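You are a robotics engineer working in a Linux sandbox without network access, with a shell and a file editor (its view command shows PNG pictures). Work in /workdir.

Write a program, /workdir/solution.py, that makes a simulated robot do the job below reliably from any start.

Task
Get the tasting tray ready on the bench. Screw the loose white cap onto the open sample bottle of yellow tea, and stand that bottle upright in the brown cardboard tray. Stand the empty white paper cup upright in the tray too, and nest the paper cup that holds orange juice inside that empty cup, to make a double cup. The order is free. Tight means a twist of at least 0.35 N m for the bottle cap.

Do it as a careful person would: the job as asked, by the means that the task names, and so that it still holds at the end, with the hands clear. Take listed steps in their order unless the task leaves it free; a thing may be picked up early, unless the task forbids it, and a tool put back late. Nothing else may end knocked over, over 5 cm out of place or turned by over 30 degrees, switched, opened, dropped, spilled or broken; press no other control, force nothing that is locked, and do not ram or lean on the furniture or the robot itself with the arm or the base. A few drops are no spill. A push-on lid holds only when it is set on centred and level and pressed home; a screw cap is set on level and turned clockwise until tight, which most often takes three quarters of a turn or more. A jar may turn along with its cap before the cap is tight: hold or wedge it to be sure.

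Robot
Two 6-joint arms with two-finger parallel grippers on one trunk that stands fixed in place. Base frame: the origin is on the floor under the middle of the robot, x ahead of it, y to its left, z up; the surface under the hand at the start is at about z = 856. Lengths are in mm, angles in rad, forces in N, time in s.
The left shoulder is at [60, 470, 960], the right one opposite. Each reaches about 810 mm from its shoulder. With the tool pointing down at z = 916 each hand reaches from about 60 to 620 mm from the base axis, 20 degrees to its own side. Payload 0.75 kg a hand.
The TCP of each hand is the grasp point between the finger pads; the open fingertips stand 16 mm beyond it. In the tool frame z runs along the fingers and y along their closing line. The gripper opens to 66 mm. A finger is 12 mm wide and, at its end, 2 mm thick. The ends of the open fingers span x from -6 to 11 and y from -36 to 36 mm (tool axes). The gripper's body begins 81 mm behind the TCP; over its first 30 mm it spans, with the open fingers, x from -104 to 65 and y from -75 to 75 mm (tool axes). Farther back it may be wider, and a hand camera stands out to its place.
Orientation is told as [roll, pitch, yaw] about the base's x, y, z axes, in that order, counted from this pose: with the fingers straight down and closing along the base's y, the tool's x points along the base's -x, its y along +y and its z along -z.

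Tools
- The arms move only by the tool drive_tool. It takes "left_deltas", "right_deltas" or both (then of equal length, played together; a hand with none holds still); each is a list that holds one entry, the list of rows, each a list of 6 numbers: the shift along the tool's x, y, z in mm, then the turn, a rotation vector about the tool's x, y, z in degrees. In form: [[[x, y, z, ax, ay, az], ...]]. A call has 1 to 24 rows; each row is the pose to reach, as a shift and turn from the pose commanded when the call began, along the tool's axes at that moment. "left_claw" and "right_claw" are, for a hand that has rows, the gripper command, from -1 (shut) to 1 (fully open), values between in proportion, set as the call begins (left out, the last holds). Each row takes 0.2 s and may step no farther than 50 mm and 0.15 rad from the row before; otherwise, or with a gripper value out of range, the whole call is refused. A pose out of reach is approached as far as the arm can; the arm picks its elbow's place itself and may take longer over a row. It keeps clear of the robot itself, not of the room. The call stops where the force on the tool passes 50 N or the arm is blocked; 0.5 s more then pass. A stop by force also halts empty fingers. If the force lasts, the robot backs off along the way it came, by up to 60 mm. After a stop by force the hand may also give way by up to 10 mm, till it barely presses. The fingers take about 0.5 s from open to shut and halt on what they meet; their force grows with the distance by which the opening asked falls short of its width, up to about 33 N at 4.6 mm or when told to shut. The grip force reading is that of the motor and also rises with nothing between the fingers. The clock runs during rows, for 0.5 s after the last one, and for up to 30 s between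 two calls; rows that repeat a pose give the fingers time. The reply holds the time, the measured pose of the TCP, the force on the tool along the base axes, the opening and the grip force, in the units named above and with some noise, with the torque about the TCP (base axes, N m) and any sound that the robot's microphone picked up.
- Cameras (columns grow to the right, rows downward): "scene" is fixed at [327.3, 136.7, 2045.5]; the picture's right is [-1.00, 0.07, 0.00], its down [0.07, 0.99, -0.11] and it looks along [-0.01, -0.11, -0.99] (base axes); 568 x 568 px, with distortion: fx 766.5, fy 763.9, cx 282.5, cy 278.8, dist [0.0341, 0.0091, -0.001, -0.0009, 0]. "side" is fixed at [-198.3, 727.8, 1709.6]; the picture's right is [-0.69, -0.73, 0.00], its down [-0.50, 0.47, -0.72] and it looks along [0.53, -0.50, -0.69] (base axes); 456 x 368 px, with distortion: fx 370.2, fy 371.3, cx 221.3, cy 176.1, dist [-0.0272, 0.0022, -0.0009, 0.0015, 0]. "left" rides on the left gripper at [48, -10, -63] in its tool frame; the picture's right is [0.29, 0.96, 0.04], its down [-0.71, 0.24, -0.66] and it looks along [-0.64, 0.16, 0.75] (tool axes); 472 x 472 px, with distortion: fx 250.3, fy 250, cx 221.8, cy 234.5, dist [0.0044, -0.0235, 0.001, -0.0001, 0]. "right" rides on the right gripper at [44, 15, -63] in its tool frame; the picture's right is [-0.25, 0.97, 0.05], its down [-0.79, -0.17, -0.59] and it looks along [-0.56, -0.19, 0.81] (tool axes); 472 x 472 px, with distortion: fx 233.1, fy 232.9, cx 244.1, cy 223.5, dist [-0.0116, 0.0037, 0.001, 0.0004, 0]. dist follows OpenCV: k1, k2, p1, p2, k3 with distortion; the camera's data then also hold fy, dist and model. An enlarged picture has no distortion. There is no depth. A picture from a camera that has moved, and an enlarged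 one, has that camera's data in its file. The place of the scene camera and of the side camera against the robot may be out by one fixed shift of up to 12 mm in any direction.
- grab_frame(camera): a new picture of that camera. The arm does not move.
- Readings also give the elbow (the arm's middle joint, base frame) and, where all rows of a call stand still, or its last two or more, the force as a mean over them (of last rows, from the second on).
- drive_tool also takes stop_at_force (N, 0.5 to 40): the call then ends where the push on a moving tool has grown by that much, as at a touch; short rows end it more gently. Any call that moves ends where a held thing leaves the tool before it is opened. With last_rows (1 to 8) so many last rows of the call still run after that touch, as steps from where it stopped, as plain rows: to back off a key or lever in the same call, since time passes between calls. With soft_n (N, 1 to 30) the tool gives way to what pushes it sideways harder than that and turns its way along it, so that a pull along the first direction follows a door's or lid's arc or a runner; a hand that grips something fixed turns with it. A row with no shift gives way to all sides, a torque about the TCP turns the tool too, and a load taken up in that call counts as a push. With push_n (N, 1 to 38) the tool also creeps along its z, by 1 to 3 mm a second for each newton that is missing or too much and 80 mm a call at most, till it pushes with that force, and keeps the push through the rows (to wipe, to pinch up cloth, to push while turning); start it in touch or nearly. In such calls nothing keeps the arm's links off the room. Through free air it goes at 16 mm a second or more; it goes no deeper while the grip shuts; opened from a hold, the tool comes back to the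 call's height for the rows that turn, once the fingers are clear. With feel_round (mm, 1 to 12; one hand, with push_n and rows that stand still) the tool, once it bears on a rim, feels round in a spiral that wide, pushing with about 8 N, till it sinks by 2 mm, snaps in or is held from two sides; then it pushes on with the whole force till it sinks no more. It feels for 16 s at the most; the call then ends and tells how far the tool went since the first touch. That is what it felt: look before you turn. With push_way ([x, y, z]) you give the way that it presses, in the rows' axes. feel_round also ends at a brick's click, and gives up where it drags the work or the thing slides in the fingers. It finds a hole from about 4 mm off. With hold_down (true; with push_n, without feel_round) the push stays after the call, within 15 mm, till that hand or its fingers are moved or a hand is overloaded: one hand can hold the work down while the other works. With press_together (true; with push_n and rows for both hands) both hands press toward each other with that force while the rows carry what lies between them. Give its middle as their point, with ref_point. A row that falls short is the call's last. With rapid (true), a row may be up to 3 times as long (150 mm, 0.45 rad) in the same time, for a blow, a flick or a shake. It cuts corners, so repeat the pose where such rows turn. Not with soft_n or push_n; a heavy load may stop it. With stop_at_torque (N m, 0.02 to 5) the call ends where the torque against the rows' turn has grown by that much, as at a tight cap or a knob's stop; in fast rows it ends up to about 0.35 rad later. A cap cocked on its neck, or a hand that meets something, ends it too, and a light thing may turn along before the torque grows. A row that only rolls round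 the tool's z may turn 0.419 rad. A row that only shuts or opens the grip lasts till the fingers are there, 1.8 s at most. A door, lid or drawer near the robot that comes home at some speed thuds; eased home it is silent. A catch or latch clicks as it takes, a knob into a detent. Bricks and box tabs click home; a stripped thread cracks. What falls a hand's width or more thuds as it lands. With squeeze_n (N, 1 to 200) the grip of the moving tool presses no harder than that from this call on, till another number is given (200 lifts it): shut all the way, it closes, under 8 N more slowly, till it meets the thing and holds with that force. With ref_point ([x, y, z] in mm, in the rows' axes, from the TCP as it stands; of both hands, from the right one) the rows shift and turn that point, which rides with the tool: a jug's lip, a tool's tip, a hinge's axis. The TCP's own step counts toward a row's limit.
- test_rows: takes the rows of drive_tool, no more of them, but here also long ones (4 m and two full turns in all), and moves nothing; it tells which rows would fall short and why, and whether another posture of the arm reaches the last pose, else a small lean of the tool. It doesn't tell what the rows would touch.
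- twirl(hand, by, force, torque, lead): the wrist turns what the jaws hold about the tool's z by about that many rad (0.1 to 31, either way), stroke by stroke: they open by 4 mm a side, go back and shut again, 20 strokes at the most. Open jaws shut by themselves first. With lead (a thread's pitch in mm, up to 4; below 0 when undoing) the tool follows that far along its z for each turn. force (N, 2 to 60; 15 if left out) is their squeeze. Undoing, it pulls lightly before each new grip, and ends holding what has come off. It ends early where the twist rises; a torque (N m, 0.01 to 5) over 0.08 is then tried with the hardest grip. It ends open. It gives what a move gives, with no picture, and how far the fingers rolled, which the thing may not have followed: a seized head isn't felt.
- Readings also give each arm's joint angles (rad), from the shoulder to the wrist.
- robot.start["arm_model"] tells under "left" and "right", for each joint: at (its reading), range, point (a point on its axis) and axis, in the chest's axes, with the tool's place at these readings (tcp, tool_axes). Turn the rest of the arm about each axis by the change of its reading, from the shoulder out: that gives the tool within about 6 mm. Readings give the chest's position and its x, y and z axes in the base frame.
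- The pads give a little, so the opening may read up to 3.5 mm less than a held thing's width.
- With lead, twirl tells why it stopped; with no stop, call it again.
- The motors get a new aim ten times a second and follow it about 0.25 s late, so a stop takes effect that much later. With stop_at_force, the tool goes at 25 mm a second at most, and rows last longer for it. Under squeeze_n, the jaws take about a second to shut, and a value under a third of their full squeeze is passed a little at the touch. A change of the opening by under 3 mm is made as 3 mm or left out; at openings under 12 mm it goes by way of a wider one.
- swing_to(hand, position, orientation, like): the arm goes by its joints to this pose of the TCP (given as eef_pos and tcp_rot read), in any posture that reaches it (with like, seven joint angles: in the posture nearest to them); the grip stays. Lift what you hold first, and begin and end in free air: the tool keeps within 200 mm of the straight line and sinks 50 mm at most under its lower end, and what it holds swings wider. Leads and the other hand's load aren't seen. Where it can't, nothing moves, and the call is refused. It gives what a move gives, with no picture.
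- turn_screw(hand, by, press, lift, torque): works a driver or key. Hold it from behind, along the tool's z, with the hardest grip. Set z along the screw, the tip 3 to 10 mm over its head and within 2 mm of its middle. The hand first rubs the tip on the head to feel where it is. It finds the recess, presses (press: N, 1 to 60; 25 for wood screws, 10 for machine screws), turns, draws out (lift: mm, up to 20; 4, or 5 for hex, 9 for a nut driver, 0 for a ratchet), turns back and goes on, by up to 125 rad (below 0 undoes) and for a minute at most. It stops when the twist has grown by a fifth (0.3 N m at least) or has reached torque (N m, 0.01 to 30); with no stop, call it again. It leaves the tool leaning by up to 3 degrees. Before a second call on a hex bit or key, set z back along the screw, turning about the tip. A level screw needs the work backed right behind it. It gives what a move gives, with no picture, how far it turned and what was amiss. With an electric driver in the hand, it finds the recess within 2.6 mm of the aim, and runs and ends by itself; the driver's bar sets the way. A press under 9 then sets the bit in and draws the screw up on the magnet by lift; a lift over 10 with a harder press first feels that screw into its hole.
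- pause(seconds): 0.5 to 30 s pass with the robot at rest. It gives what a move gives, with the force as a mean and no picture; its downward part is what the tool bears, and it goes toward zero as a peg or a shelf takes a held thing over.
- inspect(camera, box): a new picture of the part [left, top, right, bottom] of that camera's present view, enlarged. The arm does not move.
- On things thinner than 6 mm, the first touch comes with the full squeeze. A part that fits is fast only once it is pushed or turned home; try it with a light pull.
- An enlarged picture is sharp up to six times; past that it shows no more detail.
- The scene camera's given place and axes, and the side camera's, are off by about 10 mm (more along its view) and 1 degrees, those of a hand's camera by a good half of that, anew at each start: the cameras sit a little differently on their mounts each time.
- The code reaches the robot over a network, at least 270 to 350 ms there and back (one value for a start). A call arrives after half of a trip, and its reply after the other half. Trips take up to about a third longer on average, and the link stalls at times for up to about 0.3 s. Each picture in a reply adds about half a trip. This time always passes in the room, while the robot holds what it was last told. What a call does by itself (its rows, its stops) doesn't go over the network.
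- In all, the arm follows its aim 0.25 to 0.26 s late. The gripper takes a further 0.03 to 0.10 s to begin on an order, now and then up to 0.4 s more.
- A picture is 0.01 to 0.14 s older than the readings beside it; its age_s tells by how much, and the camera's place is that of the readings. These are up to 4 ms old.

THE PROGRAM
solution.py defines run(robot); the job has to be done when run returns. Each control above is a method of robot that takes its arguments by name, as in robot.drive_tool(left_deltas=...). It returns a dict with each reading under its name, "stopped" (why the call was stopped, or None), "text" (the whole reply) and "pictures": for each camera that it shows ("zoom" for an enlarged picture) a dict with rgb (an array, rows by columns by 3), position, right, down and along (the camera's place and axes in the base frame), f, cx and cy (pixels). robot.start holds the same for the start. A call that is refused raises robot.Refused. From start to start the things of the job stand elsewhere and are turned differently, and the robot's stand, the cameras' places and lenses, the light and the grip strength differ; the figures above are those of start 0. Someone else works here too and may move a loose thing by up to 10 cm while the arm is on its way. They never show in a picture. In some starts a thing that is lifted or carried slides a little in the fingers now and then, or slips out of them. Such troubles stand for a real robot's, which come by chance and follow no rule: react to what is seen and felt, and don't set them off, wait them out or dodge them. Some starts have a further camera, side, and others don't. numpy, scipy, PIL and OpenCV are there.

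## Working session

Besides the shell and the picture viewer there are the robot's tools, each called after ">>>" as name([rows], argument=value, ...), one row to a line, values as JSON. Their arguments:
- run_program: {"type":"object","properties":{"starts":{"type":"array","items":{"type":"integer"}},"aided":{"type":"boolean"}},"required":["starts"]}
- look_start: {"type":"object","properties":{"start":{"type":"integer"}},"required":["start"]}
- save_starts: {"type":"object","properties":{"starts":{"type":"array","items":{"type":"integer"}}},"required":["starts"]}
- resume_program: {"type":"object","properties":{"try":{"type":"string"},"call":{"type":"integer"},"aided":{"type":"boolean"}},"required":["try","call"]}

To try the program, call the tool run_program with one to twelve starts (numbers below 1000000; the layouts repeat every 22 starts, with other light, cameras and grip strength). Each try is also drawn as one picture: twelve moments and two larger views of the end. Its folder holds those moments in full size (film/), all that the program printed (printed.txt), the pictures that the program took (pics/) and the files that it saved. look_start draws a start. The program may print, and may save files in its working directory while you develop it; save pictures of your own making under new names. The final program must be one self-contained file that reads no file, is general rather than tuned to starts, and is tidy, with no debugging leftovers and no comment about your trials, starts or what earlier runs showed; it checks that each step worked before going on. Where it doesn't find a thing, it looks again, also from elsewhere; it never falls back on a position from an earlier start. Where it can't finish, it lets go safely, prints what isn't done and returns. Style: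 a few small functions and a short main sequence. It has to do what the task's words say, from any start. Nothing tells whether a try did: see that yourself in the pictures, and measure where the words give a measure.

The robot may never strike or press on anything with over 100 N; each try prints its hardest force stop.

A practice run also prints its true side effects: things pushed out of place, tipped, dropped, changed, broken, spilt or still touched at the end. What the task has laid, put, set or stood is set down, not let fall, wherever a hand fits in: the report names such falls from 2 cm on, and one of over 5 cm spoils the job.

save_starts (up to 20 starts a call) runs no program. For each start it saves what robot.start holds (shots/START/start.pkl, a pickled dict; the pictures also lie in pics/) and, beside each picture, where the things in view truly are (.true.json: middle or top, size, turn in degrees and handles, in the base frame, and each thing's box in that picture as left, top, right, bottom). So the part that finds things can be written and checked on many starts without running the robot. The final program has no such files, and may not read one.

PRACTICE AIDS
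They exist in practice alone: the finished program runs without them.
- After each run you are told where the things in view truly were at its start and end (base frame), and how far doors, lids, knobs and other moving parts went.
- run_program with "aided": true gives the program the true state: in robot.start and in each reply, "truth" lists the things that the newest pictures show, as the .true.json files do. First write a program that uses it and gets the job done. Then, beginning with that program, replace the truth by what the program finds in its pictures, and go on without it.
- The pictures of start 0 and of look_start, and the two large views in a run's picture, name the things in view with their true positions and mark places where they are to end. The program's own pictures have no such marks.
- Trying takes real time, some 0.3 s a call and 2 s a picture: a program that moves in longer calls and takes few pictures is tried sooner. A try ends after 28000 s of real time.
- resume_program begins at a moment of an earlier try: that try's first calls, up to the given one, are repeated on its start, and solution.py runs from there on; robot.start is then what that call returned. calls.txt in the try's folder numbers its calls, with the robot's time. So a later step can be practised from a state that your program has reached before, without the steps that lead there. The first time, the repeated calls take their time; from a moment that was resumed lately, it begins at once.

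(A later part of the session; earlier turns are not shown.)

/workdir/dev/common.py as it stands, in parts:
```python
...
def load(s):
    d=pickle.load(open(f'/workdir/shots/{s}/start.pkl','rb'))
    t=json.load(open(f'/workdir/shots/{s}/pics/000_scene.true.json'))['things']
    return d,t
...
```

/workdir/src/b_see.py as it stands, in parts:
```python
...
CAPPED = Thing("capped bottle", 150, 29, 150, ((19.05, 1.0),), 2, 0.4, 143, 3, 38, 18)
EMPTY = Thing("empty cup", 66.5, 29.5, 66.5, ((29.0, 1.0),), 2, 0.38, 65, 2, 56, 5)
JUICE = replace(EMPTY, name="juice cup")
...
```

```bash
cd /workdir && cat src/d_job.py src/z_dev.py dev/tr.sh dev/show.py dev/h.py dev/rp.py dev/b.sh
```

```text
def look_around(bench, views, things):
    """Find the tray and the given things anew."""
    bench.tray = find_tray(views, bench.level)
    for thing in things:
        bench.feet[thing] = find(views, thing, np.r_[WORK_MIDDLE, bench.level], WORK_REACH)
        require(bench.feet[thing] is not None, f"the {thing.name} was not found")


def get_ready(arms):
    views, bench = survey(arms), Bench()
    note("matches", calibrate(arms, views))
    np.save("err.npy", [arm.errors for arm in arms])
    top = best_circle(views, CAP, np.r_[WORK_MIDDLE, ROUGH_BENCH + CAP.mark], WORK_REACH, 2, (-12, -4, 4, 12))[0]
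    bench.level = best_circle(views[::2], CAP, top, 8, 0.5, np.arange(-7, 7.1, 0.5))[0][2] - CAP.mark
    bench.front = find_front(views, bench.level)
    look_around(bench, views, (CAP, BOTTLE, EMPTY, JUICE))
    note(bench.level, np.array(bench.front) * [100, 1], bench.tray[0], bench.tray[2])
    return bench


def travel(bench, arm, place, axes, load=None):
    """Up, across and down: as low as leaves room for the hand and for what it carries."""
    here, now = arm.pose()
    parts = np.linspace(0, 1, 16)[:, None]
    body = HAND @ (now @ turn(parts * Rotation.from_matrix(now.T @ axes).as_rotvec(degrees=True))).transpose(0, 2, 1)
    if load:
        rim = turn(np.arange(0, 360, 30)[:, None] * UP) @ [load.radius, 0, -load.hold - load.ahead]
        body = np.concatenate([body, np.tile(rim, (len(parts), 1, 1))], 1)
    for level in min(here[2], place[2]) + np.arange(0, 220, 5):
        start, end = (np.r_[point[:2], max(point[2], level)] for point in (here, place))
        if bench.gap((start + parts * (end - start))[:, None] + body - 10 * UP, load) > 14:
            break
    if start[2] > here[2] + 2:
        arm.move(start, now, 12)
        arm.nudge(start, (6, 6, 5))
    arm.move(end, axes, 15 if load else 25)
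    if end[2] > place[2] + 2:
        arm.nudge(end, (3, 3, 10))
    arm.move(place, axes, 10)


def park(bench, arm, load=None):
    place = np.array([280, 360 * arm.sign, bench.level + 235])
    travel(bench, arm, place, arm.facing(place, 0), load)


def locate(bench, views, thing, reach=12):
    foot = find(views, thing, bench.feet[thing], reach)
    require(foot is not None, f"the {thing.name} is not where it was")
    note("moved", foot - bench.feet[thing])
    bench.feet[thing] = foot
    return foot


def pick(bench, arm, thing, axes):
    travel(bench, arm, grip_place(thing, bench.feet[thing], axes) + 50 * UP, axes)
    place = grip_place(thing, locate(bench, [arm.look()], thing), axes)
    arm.approach(place)
    arm.look()
    arm.grip(thing.width, thing.squeeze, thing.name)
    arm.look()
    arm.move(place + 30 * UP, axes, 6)
    arm.nudge(place + 30 * UP, (6, 6, 5))
    arm.check_grip(thing.width, thing.name)
    arm.look()


def put(bench, arm, thing, foot, axes):
    place = grip_place(thing, foot, axes)
    arm.approach(place, slack=(2, 2, 3))
    arm.check_grip(thing.width, thing.name)
    arm.look()
    arm.release()
    bench.feet[thing] = foot
    arm.move(place + 50 * UP, axes, 8)


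def carry(bench, arm, thing, goal):
    take, leave = plan_carry(bench, arm, thing, goal, 85 if bench.outside_tray(goal) < 0 else 45)
    pick(bench, arm, thing, take)
    travel(bench, arm, grip_place(thing, goal, leave) + 30 * UP, leave, thing)
    arm.look()
    put(bench, arm, thing, goal, leave)
    locate(bench, [arm.look()], thing)


def nest(bench, arm):
    take, leave = plan_carry(bench, arm, JUICE, bench.feet[EMPTY] + 18 * UP, 75, EMPTY)
    pick(bench, arm, JUICE, take)
    travel(bench, arm, grip_place(JUICE, bench.feet[EMPTY], leave) + 88 * UP, leave, JUICE)
    foot = locate(bench, [arm.look()], EMPTY)
    arm.nudge(grip_place(JUICE, foot, leave) + 85 * UP, (1.5, 1.5, 8))
    put(bench, arm, JUICE, foot + 18 * UP, leave)
    bench.feet[JUICE] = foot + 7 * UP
    locate(bench, [arm.look()], JUICE)


def steady(bench, right):
    """Hold the standing bottle by its body."""
    foot = bench.feet[BOTTLE]
    axes = right.facing(foot, 35)
    travel(bench, right, foot + 200 * UP - 130 * unit(axes[:, 2] * LEVEL), axes)
    place = locate(bench, [right.look()], BOTTLE) + STEADY_HEIGHT * UP
    axes = plan_steady(bench, right, foot)[1]
    start = place - STEADY_RUN * axes[:, 2]
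    right.swing(start + 90 * UP - 40 * axes[:, 2], axes)
    right.move(start + 50 * UP, axes, 10)
    right.move(start, axes, 6)
    right.nudge(start, (2, 2, 3))
    right.approach(place, axes[:, 2], (1, 1, 3))
    right.look()
    right.grip(56, 22, BOTTLE.name)
    right.look()


def leave_bottle(bench, right):
    right.release()
    place, axes = right.pose()
    start = place - STEADY_RUN * axes[:, 2]
    right.move(start + 10 * UP, axes, 8)
    right.move(start + 100 * UP - 40 * axes[:, 2], axes, 12)
    place = np.array([300, -150, bench.level + 240])
    right.swing(place, right.facing(place, 20))


def screw_on(bench, left):
    top = best_circle([left.look()], replace(CAP, edges=CAPPED.edges, power=2), left.pose()[0] - 4 * UP, 5, .25, np.arange(-6, 6, .5))
    off = left.pose()[1].T @ (top[0] - left.pose()[0]); note('held', off, top[1])
    axes = left.facing(bench.feet[BOTTLE], 0, 150)
    travel(bench, left, grip_place(CAP, bench.feet[BOTTLE] + (BOTTLE.height + 35) * UP, axes), axes, CAP)
    mouth = locate(bench, [left.look()], BOTTLE) + BOTTLE.height * UP
    place = grip_place(CAP, mouth, axes)
    left.approach(place + 3 * UP, slack=(0.5, 0.5, 1.5))
    left.look()
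    left.move(place - 12 * UP, pace=2)
    left.look()
    note('sunk', place - left.pose()[0])
    if left.pose()[0][2] > place[2] - 6:
        left.drive(STILL * 2, push_n=8, feel_round=4)
        left.look()
        note('sunk', place - left.pose()[0])
    require(left.pose()[0][2] < place[2] - 6, "the cap did not go onto the neck")
    left.drive([[0, 0, 0, 0, 0, 13 * k] for k in range(1, 25)], push_n=4, stop_at_torque=0.3)
    left.look()
    left.call("twirl", hand=left.side, by=9, force=20, torque=0.55, lead=3)
    left.look()
    left.release()
    left.move(place + 45 * UP, pace=8)
    bench.feet[CAPPED] = bench.feet.pop(BOTTLE)
    del bench.feet[CAP]
    locate(bench, [left.look()], CAPPED)


def run(robot):
    readings = dict(robot.start)
    left, right = arms = [Arm(robot, side, readings) for side in ("left", "right")]
    try:
        bench = get_ready(arms)
        carry(bench, right, EMPTY, plan_tray(bench, left, right)[0])
        nest(bench, right)
        park(bench, right)
        meeting = plan_meeting(bench, left, right)
        if np.linalg.norm(meeting - bench.feet[CAP]) < 110 or best_swivel(bench, left, CAP, bench.feet[CAP], 0, 80, BOTTLE)[0] > 1.5:
            carry(bench, left, CAP, plan_aside(bench, left, meeting))
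        carry(bench, left, BOTTLE, meeting)
        pick(bench, left, CAP, best_swivel(bench, left, CAP, bench.feet[CAP], 0, 80)[1])
        park(bench, left, CAP)
        steady(bench, right)
        screw_on(bench, left)
        park(bench, left)
        leave_bottle(bench, right)
        carry(bench, left, CAPPED, plan_tray(bench, left, right, bench.feet[EMPTY])[1])
        park(bench, left)
    except Unfinished as trouble:
        print("not done:", trouble)


import pickle as _pk, time as _tm
np.set_printoptions(suppress=True, precision=1, linewidth=200)
class _Proxy:
    def __init__(s, r):
        s._r = r; s.seen = set(); s.start = r.start; s.Refused = r.Refused; s.log = [('start', {}, r.start)]; s.f = open('trace.txt', 'w')
    def __getattr__(s, n):
        def f(**kw):
            rep = getattr(s._r, n)(**kw); s.log.append((n, kw, dict(rep)))
            h = kw.get('hand') or ('left' if 'left_deltas' in kw else 'right' if 'right_deltas' in kw else None)
            a = {k: ((len(v[0]), np.array(v[0][-1])) if k.endswith('deltas') else np.round(v, 2) if isinstance(v, (float, list)) else v) for k, v in kw.items()}
            line = f"{len(s.log) - 1} {rep.get('time', '')} {n} " + ' '.join(f'{k}={v[0]}x{v[1]}' if k.endswith('deltas') else f'{k}={v}' for k, v in a.items()).replace('_deltas=', ' ')
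            if h and h + '_force' in rep: line += f" -> {rep[h + '_eef_pos']} F{rep[h + '_force']} Tz{rep[h + '_wrist_torque'][2]} w{rep[h + '_grip_width']} g{rep[h + '_grip_force']}"
            if n not in ('grab_frame', 'inspect'):
                line += ''.join(' !! ' + l for l in rep['text'].split('\n') if not l.startswith(('time', 'left_', 'right_', 'chest', 'left joints', 'right joints')))
                if rep.get('stopped'): line += ' STOP ' + str(rep['stopped'])
            print(line, file=s.f, flush=True)
            for x in (rep.get('truth') or []) if n == 'grab_frame' else []:
                if x['name'] in ('tea sample bottle', 'paper tasting cup', 'cardboard delivery tray') or (x['name'] == 'bottle cap' and x['centre'][1] < 420 and x['centre'][0] < 560):
                    t = f"   T {x['name'].split()[-1]} {[int(c) for c in x['centre']]} yaw {x.get('yaw')} tilt {x.get('tilt')} foot {x['foot_top_z'][0]}"
                    if t not in s.seen: s.seen.add(t); print(t, file=s.f, flush=True)
            return rep
        return f
def note(*a):
    print('   #', *a, file=_P.f, flush=True)
def _wrap(name):
    g = getattr(Arm, name)
    def f(self, place, *a, **k):
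        r = g(self, place, *a, **k); note(name, 'err', self.pose()[0] - place, 'q', self['joint angles'][4:]); return r
    setattr(Arm, name, f)
_wrap('move'); _wrap('nudge')
def _say(name):
    g = globals()[name]
    def f(*a, **k):
        note('==', name, *[x.name for x in a if isinstance(x, Thing)]); return g(*a, **k)
    globals()[name] = f
for _n in ('pick', 'put', 'travel', 'steady', 'screw_on', 'leave_bottle'): _say(_n)
_run = run
def run(robot):
    global _P
    _P = _Proxy(robot)
    try: _run(_P)
    finally: _pk.dump(_P.log, open('log.pkl', 'wb'))
# tr.sh run start from to
awk -v a=$3 -v b=${4:-9999} '/^[0-9]/{n=$1} n>=a&&n<=b' /workdir/runs/$(printf %03d $1)_start$2/trace.txt | sed 's/drive_tool //; s/  */ /g; s/\[ /[/g; s/ \]/]/g; s/grab_frame camera=/pic /; s/, / /g'
import sys; sys.path.insert(0,'/workdir/dev')
from common import *
# show.py run start from to [cols size cams]
a=sys.argv; L=pickle.load(open(glob.glob(f'/workdir/runs/{int(a[1]):03d}_start{a[2]}')[0]+'/log.pkl','rb')); ims=[]
for i,(n,k,r) in enumerate(L):
    if int(a[3])<=i<=int(a[4]) and n in('grab_frame','inspect') and (len(a)<8 or k['camera'] in a[7]):
        im=list(r['pictures'].values())[0]['rgb']; im=np.ascontiguousarray(im[::-1,::-1] if k['camera'] in('left','right') else im); cv2.putText(im,f'{i}{k["camera"][0]}',(5,28),0,1,(255,0,0),2); ims.append(im)
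sheet(ims,int(a[5]) if len(a)>5 else 5,size=int(a[6]) if len(a)>6 else 320)
def mv(arm, place, axes, pace=20):
    r = arm.move(place, axes, pace)
    here, now = arm.pose()
    note('err', here - place, Rotation.from_matrix(now @ axes.T).as_rotvec(degrees=True))
    return r
def tr(robot, cam='scene'):
    t = robot.grab_frame(camera=cam)['truth']
    for x in t:
        if x['name'] in ('tea sample bottle', 'paper tasting cup') or (x['name'] == 'bottle cap' and x['centre'][1] < 420 and x['centre'][0] < 600): note(x['name'], *[f'{k}={v}' for k, v in x.items() if k not in ('box', 'name', 'size')])
    return t
STILL = [[0] * 6]
def begin(robot):
    readings = dict(robot.start)
    left, right = arms = [Arm(robot, s, readings) for s in ("left", "right")]
    views = survey(arms); calibrate(arms, views); np.save('err.npy', [a.errors for a in arms])
    cap, s = best_circle(views[::2], CAP, np.r_[WORK_MIDDLE, ROUGH_BENCH + CAP.height], WORK_REACH, 2, (-8, 0, 8))
    cap, s = best_circle(views[::2], CAP, cap, 8, .5, np.arange(-7, 8)); bench = cap[2] - CAP.height
    ring, s = best_circle(views[::2], BOTTLE, np.r_[WORK_MIDDLE, bench + BOTTLE.height], WORK_REACH, 1.25)
    ring, s = best_circle(views[::2], BOTTLE, ring, 4, .5, np.arange(-3, 4))
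    note(cap, ring, bench)
    return left, right, views, cap, ring, bench
def again(robot, run):
    import pickle
    L = pickle.load(open(f'/workdir/runs/{run}/log.pkl', 'rb')); robot.start = {**L[0][2], **robot.start}
    readings = dict(robot.start); readings.update(robot.pause(seconds=.5))
    arms = [Arm(robot, s, readings) for s in ("left", "right")]
    for a, e in zip(arms, np.load(f'/workdir/runs/{run}/err.npy')): a.errors = e
    np.save('err.npy', [a.errors for a in arms]); robot.log[0] = ('start', {}, robot.start)
    return arms
import sys,time; sys.path.insert(0,'/workdir/dev')
from common import *
np.set_printoptions(suppress=True,precision=1,linewidth=200)
def note(*a): pass
for _f in sorted(glob.glob('/workdir/src/[a-y]_*.py')): exec(compile(open(_f).read(),_f,'exec'))
class Fake:
    def __init__(s,L): s.start=L[0][2]
def truth(run):
    st=int(run.rstrip('/').split('start')[1])%22; T={}
    for s in (st,st+22):
        for f in glob.glob(f'/workdir/shots/{s}/pics/*scene.true.json'): T={**things(json.load(open(f))),**T}
    if 'cap' not in T: T['cap']=dict(centre=[269,252,871],foot_top_z=[862,879])
    return T
def replay(run,fresh=False):
    L=pickle.load(open(run+'/log.pkl','rb')); rd=dict(L[0][2]); arms=[Arm(Fake(L),s,rd) for s in('left','right')]; V=[]
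    for i,(n,k,r) in enumerate(L):
        if 'left_eef_pos' in r: rd.update(r)
        if n in('grab_frame','inspect') and k['camera'] in('left','right'):
            v=View(arms[k['camera']=='right'],list(r['pictures'].values())[0]); v.n=i; v.rd=dict(rd); v.truth=r.get('truth'); V.append(v)
    n=2*len(SURVEY)
    if fresh or not os.path.exists(run+'/err.npy'):
        t=time.time(); k=calibrate(arms,V[:n]); print(run,'matches',k,'%.1fs'%(time.time()-t)); np.save(run+'/err.npy',[a.errors for a in arms])
    for a,e in zip(arms,np.load(run+'/err.npy')): a.errors=e
    for v in V: v.correct(v.arm.errors)
    return L,arms,V
def runs(*ns): return [f for n in ns for f in sorted(glob.glob(f'/workdir/runs/{n:03d}_*'),key=lambda s:int(s.split('start')[1]))]
cd /workdir; cat src/[a-z]_*.py > solution.py; python -c "exec(open('solution.py').read())"
```

```bash
cd /workdir && sh dev/tr.sh 12 9 33 | tail -40; cat dev/common.py; python dev/show.py 12 9 34 99 4 400
```

```text
33 pic right
 # matches 3656
 # find cap [348.2 80. 865.3] vote 0.97 views 22
 # find bottle [421.4 242.3 982.3] vote 0.89 views 22
 # find empty cup [367.5 -270.5 915.5] vote 0.74 views 22
 # find empty cup [467. -239.5 915.5] vote 0.68 views 22
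 # find juice cup [367.5 -270.5 915.5] vote 0.74 views 22
 # 849.0 [1.4 278.] [487.9 -47.3 849.] [105.2 76.4]
 # plan empty cup [(np.float64(0.5) 30)]
 # == pick empty cup
 # == travel
34 63.6 right 12x[-131.1 25.2 255.6 -0.2 1. -8.] -> [463.9 -247.3 970.0] F[-11.0 -7.5 -1.5] Tz-0.02 w66.0 g0.1
 # move err [-1.7 -7.4 2.8] q [-0.1 0.7 -0.]
35 64.6 right 1x[-3.5 5.6 4.7 -1. -0.2 -1.4] -> [465.6 -241.4 966.9] F[-10.7 -7.7 -1.0] Tz-0.02 w66.0 g0.1
 # move err [0.1 -1.7 -0.2] q [-0. 0.7 -0.]
36 pic right
 # find empty cup [465.2 -239.8 915.5] vote 0.76 views 1
 # moved [-1.8 -0.2 0.]
37 67.0 right 5x[14.2 4. 23.7 0. 0. 0.] -> [468.7 -236.5 943.7] F[2.5 0.8 6.5] Tz-0.02 w66.0 g0.0
 # move err [5.1 2.8 4.7] q [-0. 0.6 -0.]
38 68.2 right 2x[4.9 0.5 -2.8 -0.1 2.6 0.] -> [460.9 -240.6 938.1] F[-8.8 -4.6 -2.8] Tz0.02 w66.0 g0.1
39 69.5 right 2x[-5.1 -1.2 -3.7 0. -0. -0.] -> [462.9 -239.8 943.3] F[-11.8 -5.8 -2.7] Tz0.03 w66.0 g0.1
 # nudge err [-0.8 0.1 -0.5] q [-0. 0.7 -0.1]
40 71.1 right 4x[7.7 0.5 16.5 0. 0. 0.] -> [465.9 -237.6 932.0] F[1.0 1.2 6.4] Tz-0.04 w66.0 g0.1
 # move err [2.2 1.9 7.] q [-0. 0.6 -0.1]
41 72.3 right 2x[2.6 -0.3 -1.3 -0.1 1.3 -0.] -> [462.1 -241.5 927.5] F[-10.6 -6.5 -2.0] Tz0.07 w66.0 g0.1
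42 73.5 right 2x[-4.2 0.2 -3.1 -0. 0. 0.] -> [463.6 -240.8 931.6] F[-13.0 -8.1 -2.3] Tz0.01 w66.0 g0.2
 # nudge err [-0.2 -1. -0.5] q [-0. 0.7 -0.]
43 75.4 right 5x[5.6 1.5 13.3 0. 0. 0.] -> [467.4 -237.3 922.3] F[2.6 0.6 6.9] Tz-0.03 w66.0 g0.0
 # move err [3.7 2.2 5.2] q [-0. 0.6 -0.]
44 76.6 right 2x[6.1 0.5 2.8 -0. 0.6 -0.] -> [464.4 -239.2 917.5] F[1.6 -0.5 4.9] Tz-0.02 w66.0 g0.0
 # nudge err [0.6 0.3 0.4] q [-0.1 0.6 -0.]
45 pic right
46 79.0 squeeze_n=5 right 1x[0. 0. 0. 0. 0. 0.] right_claw=-1.0 -> [463.8 -238.9 915.0] F[-0.3 0.1 3.2] Tz0.01 w52.5 g2.0
47 pic right
 T cup [465 -240 883] yaw 72.0 tilt 0 foot 850.0
48 81.5 right 6x[-13.4 -2.4 -29. -0.2 -3.6 -0.] -> [460.8 -239.4 933.9] F[13.8 9.6 -1.1] Tz-0.02 w50.0 g2.5
 # move err [-2.9 0.2 -13.1] q [-0. 0.6 -0.]
49 82.7 right 2x[-6.1 -0.7 -11.5 -0.1 2.9 -0.] -> [458.6 -240.6 944.2] F[-2.5 -1.3 -7.5] Tz0.03 w50.0 g2.7
 # nudge err [-5.3 -0.3 -3.] q [-0. 0.7 -0.1]
import pickle, json, glob, os, numpy as np, cv2
def load(s):
    d=pickle.load(open(f'/workdir/shots/{s}/start.pkl','rb'))
    t=json.load(open(f'/workdir/shots/{s}/pics/000_scene.true.json'))['things']
    return d,t
from base import project, things, DOWN, Rot
def log(n):
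    return pickle.load(open(glob.glob(f'/workdir/runs/{n:03d}_*/log.pkl')[0],'rb'))
def sheet(ims,cols,path='/workdir/dev/v.png',size=None):
    size=size or max(max(i.shape[:2]) for i in ims)
    o=[]
    for i in ims:
        k=size/max(i.shape[:2]); i=cv2.resize(i,None,fx=k,fy=k,interpolation=cv2.INTER_AREA if k<1 else cv2.INTER_CUBIC)[:size,:size]
        if i.ndim==2: i=np.dstack([i]*3)
        c=np.zeros((size,size,3),np.uint8); c[:i.shape[0],:i.shape[1]]=i; o.append(c)
    while len(o)%cols: o.append(o[0]*0)
    cv2.imwrite(path,np.vstack([np.hstack(o[k:k+cols]) for k in range(0,len(o),cols)])[:,:,::-1])
def circ(c,r,n=48):
    a=np.linspace(0,2*np.pi,n,endpoint=False); return np.array(c,float)+r*np.c_[np.cos(a),np.sin(a),0*a]
def dots(im,uv,col=(255,0,0),k=1):
    for u in np.reshape(uv,(-1,2)):
        if np.all(np.abs(u)<5000): cv2.circle(im,(int(round(((u[0]+.5)*k-.5)*16)),int(round(((u[1]+.5)*k-.5)*16))),12,col,-1,cv2.LINE_AA,4)
```

View /workdir/dev/v.png

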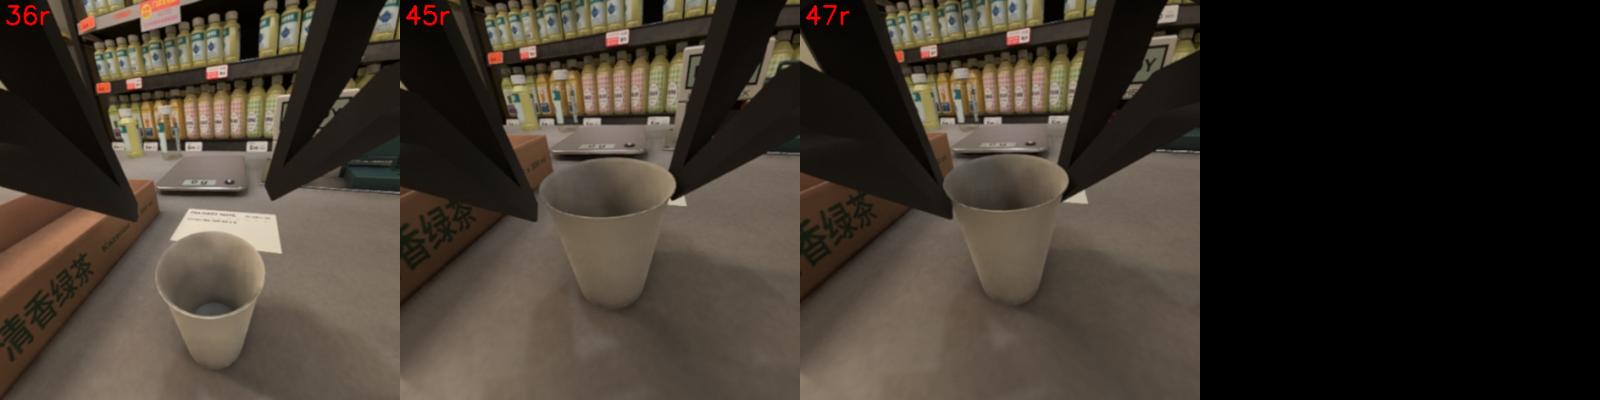

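```bash
cd /workdir && sed -i 's/2, 0.38, 65, 2, 56, 5)/2, 0.38, 65, 2, 52, 4)/' src/b_see.py && sh dev/b.sh
```

```text
(no output)
```

>>> run_program(starts=[9,3], aided=true)

```text
start 9: the program ran to its end; ended at 141 s after 89 calls; force stops 0; side effects: none; picture: runs/013_start9/film.png
truly, at the start (base frame, mm): tea sample bottle middle [421.0, 242.0, 923.0], turned 73.0 degrees; delivery tray top [488.0, -48.0, 854.0], turned 5.0 degrees; paper tasting cup middle [465.0, -242.0, 883.0], turned 71.0 degrees; paper tasting cup middle [365.0, -272.0, 883.0], turned 148.0 degrees; bottle cap middle [347.0, 79.0, 858.0], turned -148.0 degrees; cardboard delivery tray middle [488.0, -48.0, 878.0], turned 5.0 degrees; delivery card middle [590.0, -222.0, 850.0], turned -85.0 degrees; spares drawer middle [403.0, -332.0, 724.0], slid to 0.0 (shut 0.0, open 330.0); stationery drawer middle [410.0, 62.0, 724.0], slid to 0.0 (shut 0.0, open 330.0)
truly, at the end (base frame, mm): tea sample bottle middle [421.0, 242.0, 923.0], turned 73.0 degrees; delivery tray top [488.0, -48.0, 854.0], turned 5.0 degrees; paper tasting cup middle [508.0, -69.0, 887.0], turned 83.0 degrees; paper tasting cup middle [508.0, -69.0, 912.0], turned 157.0 degrees; cardboard delivery tray middle [488.0, -48.0, 878.0], turned 5.0 degrees; delivery card middle [590.0, -222.0, 850.0], turned -85.0 degrees; bottle cap middle [347.0, 79.0, 858.0], turned -148.0 degrees; kitchen scale tare button middle [697.0, -204.0, 869.0], slid to -0.0 (shut 0.0, open 2.0); stationery drawer middle [410.0, 62.0, 724.0], slid to 0.0 (shut 0.0, open 330.0); kitchen scale middle [773.0, -136.0, 859.0], turned -81.0 degrees; spares drawer middle [403.0, -332.0, 724.0], slid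 to 0.0 (shut 0.0, open 330.0); bottle cap middle [903.0, 21.0, 992.0], turned -153.0 degrees; empty tea bottle middle [903.0, 21.0, 923.0], turned -153.0 degrees; tag drawer middle [418.0, 455.0, 724.0], slid to 0.0 (shut 0.0, open 330.0); bottle cap middle [686.0, 467.0, 1048.0], turned -91.0 degrees
truly, parts that move: spares drawer slides from 0 (shut) to 330 (open) mm: 0 at the start, 0 to 0 on the way, 0 at the end; stationery drawer slides from 0 (shut) to 330 (open) mm: 0 at the start, 0 to 0 on the way, 0 at the end; tag drawer slides from 0 (shut) to 330 (open) mm: 0 at the start, 0 to 0 on the way, 0 at the end; kitchen scale tare button slides from 0 (shut) to 2 (open) mm: -0 at the start, -0 to -0 on the way, -0 at the end; print button slides from 0 (shut) to 3 (open) mm: -0 at the start, -0 to -0 on the way, -0 at the end; power button slides from 0 (shut) to 3 (open) mm: -0 at the start, -0 to -0 on the way, -0 at the end; sticker roll lid turns from 0 (shut) to 105 (open) degrees: -0 at the start, -0 to -0 on the way, -0 at the end
not done: the juice cup is not where it was

start 3: the program ran to its end; ended at 147 s after 91 calls; force stops 0; side effects: none; picture: runs/013_start3/film.png
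truly, at the start (base frame, mm): tea sample bottle middle [511.0, 227.0, 925.0], turned 16.0 degrees; delivery tray top [455.0, 46.0, 856.0], turned 11.0 degrees; paper tasting cup middle [409.0, -107.0, 885.0], turned -34.0 degrees; paper tasting cup middle [518.0, -176.0, 885.0], turned -97.0 degrees; bottle cap middle [332.0, 213.0, 860.0], turned -141.0 degrees; cardboard delivery tray middle [455.0, 46.0, 880.0], turned 11.0 degrees; stationery drawer middle [367.0, 183.0, 726.0], slid to 0.0 (shut 0.0, open 330.0); delivery card middle [597.0, -79.0, 852.0], turned -73.0 degrees; spares drawer middle [403.0, -209.0, 726.0], slid to 0.0 (shut 0.0, open 330.0)
truly, at the end (base frame, mm): tea sample bottle middle [511.0, 227.0, 925.0], turned 16.0 degrees; delivery tray top [454.0, 46.0, 856.0], turned 11.0 degrees; paper tasting cup middle [413.0, 11.0, 889.0], turned 108.0 degrees; paper tasting cup middle [413.0, 11.0, 914.0], turned -75.0 degrees; cardboard delivery tray middle [454.0, 46.0, 880.0], turned 11.0 degrees; delivery card middle [597.0, -79.0, 852.0], turned -73.0 degrees; bottle cap middle [332.0, 213.0, 860.0], turned -141.0 degrees; stationery drawer middle [367.0, 183.0, 726.0], slid to 0.0 (shut 0.0, open 330.0); spares drawer middle [403.0, -209.0, 726.0], slid to 0.0 (shut 0.0, open 330.0); kitchen scale tare button middle [750.0, -64.0, 871.0], slid to -0.0 (shut 0.0, open 2.0); kitchen scale middle [765.0, 37.0, 861.0], turned -41.0 degrees; sponge middle [588.0, -355.0, 868.0]; bottle cap middle [596.0, 616.0, 1050.0], turned -85.0 degrees
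truly, parts that move: stationery drawer slides from 0 (shut) to 330 (open) mm: 0 at the start, 0 to 0 on the way, 0 at the end; spares drawer slides from 0 (shut) to 330 (open) mm: 0 at the start, 0 to 0 on the way, 0 at the end; kitchen scale tare button slides from 0 (shut) to 2 (open) mm: -0 at the start, -0 to -0 on the way, -0 at the end; print button slides from 0 (shut) to 3 (open) mm: -0 at the start, -0 to -0 on the way, -0 at the end; power button slides from 0 (shut) to 3 (open) mm: -0 at the start, -0 to -0 on the way, -0 at the end; sticker roll lid turns from 0 (shut) to 105 (open) degrees: -0 at the start, -0 to -0 on the way, -0 at the end
not done: the juice cup is not where it was
```

```bash
cd /workdir && sh dev/tr.sh 13 9 46 | grep -v "move err" | cut -c1-170; python dev/show.py 13 9 47 99 5 320
```

```text
46 pic right
47 81.8 squeeze_n=4 right 1x[0. 0. 0. 0. 0. 0.] right_claw=-1.0 -> [463.0 -240.2 915.8] F[-7.2 -3.4 3.8] Tz0.0 w54.2 g8.8
48 pic right
 T cup [464 -242 883] yaw 71.0 tilt 0 foot 850.0
49 84.3 right 6x[-14.1 -1.7 -27.7 -0. -3.3 0.3] -> [461.1 -241.3 930.3] F[5.4 4.3 -5.9] Tz0.03 w50.0 g2.8
50 85.6 right 2x[-7.6 -1. -14.7 -0.2 3.7 -0.] -> [460.1 -242.6 946.0] F[-1.0 0.3 -8.8] Tz-0.01 w50.0 g3.2
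 # nudge err [-3.6 -1.8 -1.2] q [-0. 0.8 -0.]
51 pic right
 T cup [461 -243 914] yaw 71.0 tilt 2 foot 879.0
 # == travel empty cup
52 87.8 right 5x[-23.6 -3.4 -55. 0. 0. 0.] -> [460.5 -242.6 1004.4] F[0.5 0.8 -8.5] Tz0.0 w50.0 g2.7
 # nudge err [0.3 1.1 -1.8] q [-0. 1. -0.1]
53 91.0 right 12x[-124.6 117. 43.8 -5.3 -6.1 -10.8] -> [505.3 -73.9 1024.3] F[-14.5 -14.6 -5.8] Tz0.01 w50.0 g3.2
54 92.3 right 2x[7.6 2.9 16.8 0. -0.5 0.] -> [505.7 -69.9 1008.6] F[4.0 4.1 5.4] Tz0.01 w50.0 g2.4
 # nudge err [2. 1.1 2.8] q [-0. 1. -0.1]
55 94.3 right 6x[31. 4.4 47.8 0.2 1.6 0.4] -> [504.9 -69.9 953.9] F[2.8 1.5 6.4] Tz-0.05 w50.0 g2.4
56 pic right
 T cup [509 -69 923] yaw 83.0 tilt 4 foot 886.0
 # == put empty cup
57 96.0 right 2x[6.1 1.2 8.4 0. 0. 0.] -> [503.8 -70.8 943.3] F[3.1 1.6 5.8] Tz0.01 w50.0 g2.2
 # nudge err [0.1 -0.6 0.] q [-0. 0.8 -0.]
58 97.4 right 3x[6.5 1.4 12.1 0. 0. 0.] -> [503.0 -70.5 931.0] F[2.3 2.0 6.6] Tz-0.04 w50.0 g3.2
 # nudge err [-0.6 -0.5 0.] q [-0.1 0.8 -0.]
59 99.1 right 4x[4. 0.5 8.6 0. 0. 0.] -> [503.7 -69.6 921.0] F[2.6 2.2 6.1] Tz-0.02 w50.0 g2.9
 # nudge err [0.2 0.2 -0.5] q [-0.1 0.8 -0.]
60 pic right
 T cup [508 -69 889] yaw 83.0 tilt 4 foot 853.0
61 100.7 right 1x[0. 0. 0. 0. 0. 0.] right_claw=1.0 -> [503.7 -70.1 920.1] F[-0.8 -1.6 4.0] Tz-0.01 w66.0 g0.1
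62 103.0 right 7x[-25.4 -3.1 -44.5 -0.5 0.4 -0.4] -> [501.2 -70.0 944.8] F[-3.1 -1.9 -7.7] Tz0.0 w66.0 g0.0
63 pic right
 T cup [510 -68 887] yaw 83.0 tilt 0 foot 854.0
 # find empty cup [508.8 -67. 920.] vote 0.73 views 1
 # moved [2.5 3. 0.]
 # plan juice cup [(np.float64(0.7) 35)]
 # == pick juice cup
 # == travel
64 104.8 right 2x[-8.9 -1.2 -17.9 0. 0. 0.] -> [501.4 -69.7 961.6] F[0.5 1.4 -8.2] Tz-0.02 w66.0 g0.1
 # nudge err [0.1 0.5 -3.2] q [-0. 1. -0.1]
65 107.6 right 10x[214. -41.6 -108.7 5. -7.9 8.] -> [364.9 -269.2 978.0] F[10.5 8.9 0.4] Tz0.0 w66.0 g0.0
66 108.9 right 2x[6.9 -1.1 9.1 0.3 2.1 -0.8] -> [365.5 -271.0 975.5] F[-1.7 -0.6 3.5] Tz0.0 w66.0 g0.0
67 pic right
 # find juice cup [366.2 -270.2 915.5] vote 0.73 views 1
 # moved [-1.2 0.2 0.]
68 111.6 right 7x[21.8 3.4 29.4 0. 0. 0.] -> [366.6 -272.6 939.0] F[1.3 0.0 7.3] Tz-0.02 w66.0 g0.0
69 112.8 right 2x[-0.3 3.9 -0.1 -0.4 0. -0.1] -> [364.3 -269.5 938.4] F[1.5 0.8 6.3] Tz0.02 w66.0 g0.1
 # nudge err [-0.1 -0. -0.5] q [-0.1 0.4 -0.]
70 114.3 right 3x[8. 0.8 11.3 0. 0. 0.] -> [364.2 -269.0 925.1] F[1.4 -0.3 7.2] Tz-0.02 w66.0 g0.1
 # nudge err [-0.1 0.1 0.] q [-0.1 0.3 -0.]
71 115.7 right 3x[5. 0.4 7. 0. 0. 0.] -> [364.6 -268.6 917.2] F[0.9 0.6 7.9] Tz-0.04 w66.0 g0.1
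 # nudge err [0.4 0.2 0.8] q [-0.1 0.3 -0.]
72 pic right
73 118.2 squeeze_n=4 right 1x[0. 0. 0. 0. 0. 0.] right_claw=-1.0 -> [364.8 -268.0 916.3] F[-1.3 -0.2 5.0] Tz-0.01 w52.5 g10.4
74 pic right
 T cup [365 -271 883] yaw 148.0 tilt 0 foot 850.0
75 120.7 right 6x[-16.9 -2.2 -24.8 -0.3 1.8 -0.3] -> [359.9 -271.2 931.4] F[1.3 0.5 -11.2] Tz-0.03 w51.8 g1.9
76 121.9 right 2x[-11.2 -3.8 -10.6 0.2 3.4 0.] -> [364.1 -270.9 948.6] F[-1.8 -1.8 -7.9] Tz-0.03 w51.8 g1.4
 # nudge err [-0.8 -0.1 1.7] q [-0. 0.6 -0.]
77 pic right
 T cup [362 -274 917] yaw 149.0 tilt 5 foot 881.0
 # == travel juice cup
78 124.4 right 6x[-31.4 -4.2 -56.8 0. 0. 0.] -> [365.5 -271.3 1010.8] F[1.8 1.4 -9.3] Tz0.0 w51.8 g1.8
 # nudge err [1.1 1.1 -3.1] q [-0. 0.8 -0.1]
79 128.7 right 17x[-211.1 73.6 105.4 -4.5 -5.7 -7.1] -> [508.9 -71.3 1028.7] F[-15.9 -14.3 -7.5] Tz-0.02 w51.8 g1.5
80 129.9 right 2x[8.2 5.3 12.6 0. -0.2 -0.] -> [506.7 -66.9 1016.1] F[4.4 2.8 5.9] Tz0.03 w51.8 g1.6
 # nudge err [0.8 0.7 2.8] q [-0. 0.9 -0.1]
81 130.9 right 1x[4.9 0.5 5.1 0.7 0.8 0.5] -> [506.5 -66.9 1012.4] F[0.2 -0.7 4.7] Tz0.01 w51.8 g1.6
82 pic right
 T cup [508 -68 981] yaw 157.0 tilt 1 foot 947.0
 # find empty cup [509.3 -66.5 920.] vote 0.53 views 1
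 # moved [0.5 0.5 0.]
 # nudge err [0. 0.3 6.1] q [-0. 0.9 -0.]
 # == put juice cup
83 134.1 right 9x[29.2 3.3 41.8 0. 0. 0.] -> [505.8 -67.2 960.3] F[3.1 2.8 5.1] Tz-0.01 w51.8 g1.3
 # nudge err [-0.5 -0.9 0.] q [-0.1 0.7 -0.]
84 135.5 right 3x[6.5 1.2 11.2 0. 0. 0.] -> [507.0 -66.1 947.8] F[2.6 0.6 4.8] Tz-0.03 w51.8 g1.5
 # nudge err [0.8 -0.1 0.] q [-0.1 0.7 -0.]
85 136.9 right 3x[5.2 1.2 6.7 0. 0. 0.] -> [506.9 -66.0 940.7] F[5.9 3.9 6.8] Tz0.0 w53.5 g7.4
 # nudge err [0.7 -0.1 1.5] q [-0.1 0.7 -0.]
86 pic right
 T cup [508 -69 887] yaw 83.0 tilt 0 foot 854.0
 T cup [508 -69 909] yaw 157.0 tilt 0 foot 875.0
87 138.6 right 1x[0. 0. 0. 0. 0. 0.] right_claw=1.0 -> [505.3 -65.1 939.1] F[-3.8 -2.2 2.0] Tz0.03 w65.5 g0.0
88 140.8 right 7x[-28.6 -4.6 -41. -0.3 0.6 -0.4] -> [504.2 -66.1 963.6] F[-2.5 -1.4 -8.5] Tz0.05 w65.5 g0.0
89 pic right
 T cup [508 -69 912] yaw 157.0 tilt 0 foot 878.0
 # find juice cup [508. -67.7 927.] vote 0.25 views 1
```

View /workdir/dev/v.png

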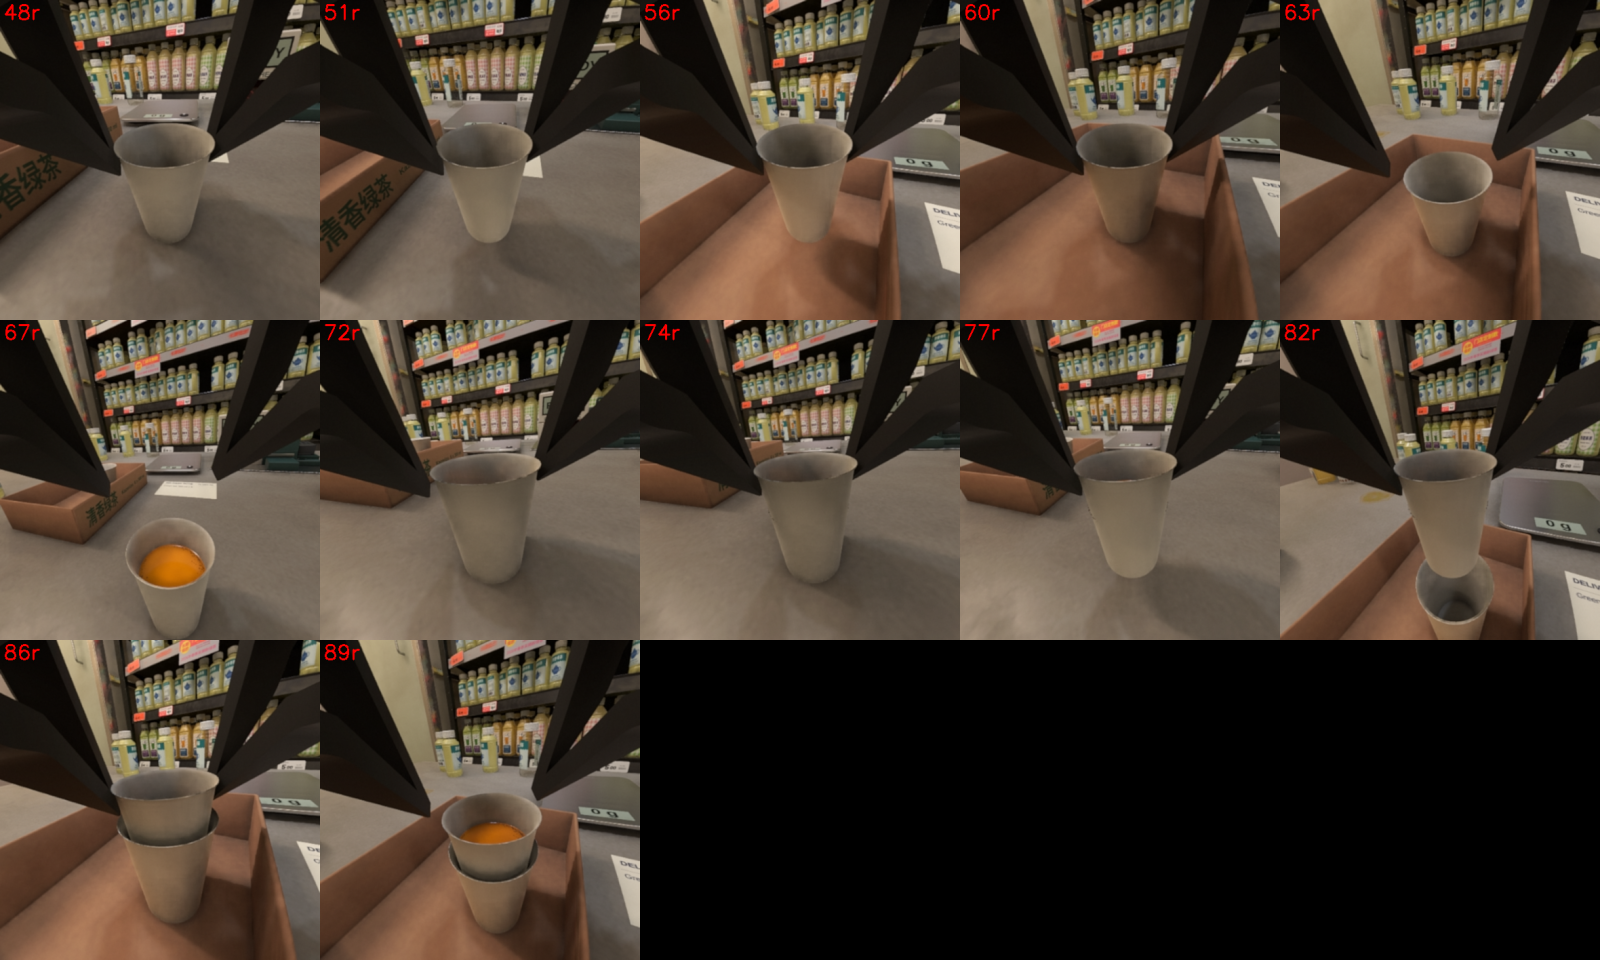

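```bash
cd /workdir && python -c "
import json
d=json.load(open('shots/0/pics/000_scene.true.json'))
print([k for k in d])
for k in d:
    if k!='things': print(k, str(d[k])[:1200])
for t in d['things']:
    if 'cup' in t['name'] or 'tray' in t['name']: print(t)
"; ls pics | head; ls start0/pics; sh dev/tr.sh 13 3 80 | grep -v "move err" | cut -c1-170
```

```text
['time_s', 'things']
time_s 0.0
{'name': 'delivery tray', 'top': [467.0, 33.0, 861.0], 'size': [222.0, 156.0], 'yaw': -15.0}
{'name': 'paper tasting cup', 'centre': [326.0, -186.0, 889.0], 'size': [59.0, 58.0, 66.0], 'yaw': 69.0, 'tilt': 0, 'foot_top_z': [856.0, 923.0], 'box': [239, 111, 273, 136]}
{'name': 'paper tasting cup', 'centre': [495.0, -265.0, 889.0], 'size': [59.0, 58.0, 66.0], 'yaw': 23.0, 'tilt': 0, 'foot_top_z': [856.0, 923.0], 'box': [123, 67, 162, 113]}
{'name': 'cardboard delivery tray', 'centre': [467.0, 33.0, 886.0], 'size': [228.0, 162.0, 60.0], 'yaw': -15.0, 'tilt': 0, 'foot_top_z': [856.0, 916.0], 'box': [88, 215, 262, 351]}
000_left.json
000_left.png
000_right.json
000_right.png
000_scene.json
000_scene.png
000_side.json
000_side.png
80 131.8 right 2x[6.9 1.8 14.7 0. -0.7 -0.] -> [414.7 16.7 1024.6] F[2.3 2.9 4.7] Tz0.07 w51.3 g1.7
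 # nudge err [0.6 1.6 4.2] q [-0. 1. -0.]
81 133.0 right 2x[7.6 -0.3 8.5 -1.2 2.6 0.7] -> [410.6 16.5 1009.0] F[-13.0 -16.4 -6.6] Tz-0.02 w51.3 g1.3
82 pic right
 T cup [415 21 970] yaw -75.0 tilt 14 foot 928.0
 # find empty cup [414.2 11.7 922.5] vote 0.43 views 1
 # moved [0.5 -3.2 0.]
83 134.7 right 2x[1.1 -5.9 -0.7 -0. 0.5 -0.] -> [415.7 12.3 1008.9] F[-4.7 -4.1 -0.8] Tz-0.04 w51.3 g1.4
 # nudge err [1. 0.4 -1.5] q [0. 1. -0.]
 # == put juice cup
84 137.1 right 8x[23.1 0.1 36.9 0. 0. 0.] -> [415.7 11.2 970.2] F[1.4 2.7 3.9] Tz0.0 w51.3 g2.3
 # nudge err [0.7 -0.6 0.] q [0. 0.9 -0.]
85 139.2 right 4x[9.6 0.6 16.2 0. 0. 0.] -> [416.2 11.7 952.5] F[-1.9 -3.6 4.6] Tz0.03 w54.7 g7.5
 # nudge err [1.1 0.1 0.] q [0. 0.8 -0.]
86 140.9 right 4x[5.2 0.7 7.4 0. 0. 0.] -> [416.3 12.6 947.6] F[4.1 4.3 7.9] Tz0.04 w54.7 g4.4
87 142.1 right 2x[3.4 0.3 2.8 -0. 0.2 0.] -> [415.7 12.0 943.7] F[2.8 0.7 7.5] Tz0.03 w54.4 g2.8
 # nudge err [0.5 0.4 0.3] q [0. 0.8 -0.]
88 pic right
 T cup [414 10 889] yaw 108.0 tilt 0 foot 856.0
 T cup [414 10 910] yaw -76.0 tilt 0 foot 877.0
 T tray [454 46 880] yaw 11.0 tilt 0 foot 852.0
89 144.2 right 1x[0. 0. 0. 0. 0. 0.] right_claw=1.0 -> [415.6 12.0 943.7] F[-0.2 0.0 0.0] Tz-0.03 w66.0 g0.1
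90 146.4 right 7x[-25.4 0.5 -42.8 -0. 0.5 0.4] -> [412.9 9.6 967.7] F[-2.7 -4.7 -6.5] Tz-0.02 w66.0 g0.2
91 pic right
 T cup [413 11 889] yaw 108.0 tilt 0 foot 856.0
 T cup [413 11 914] yaw -75.0 tilt 0 foot 881.0
 # find juice cup [428.4 23.4 929.5] vote 0.30 views 1
```

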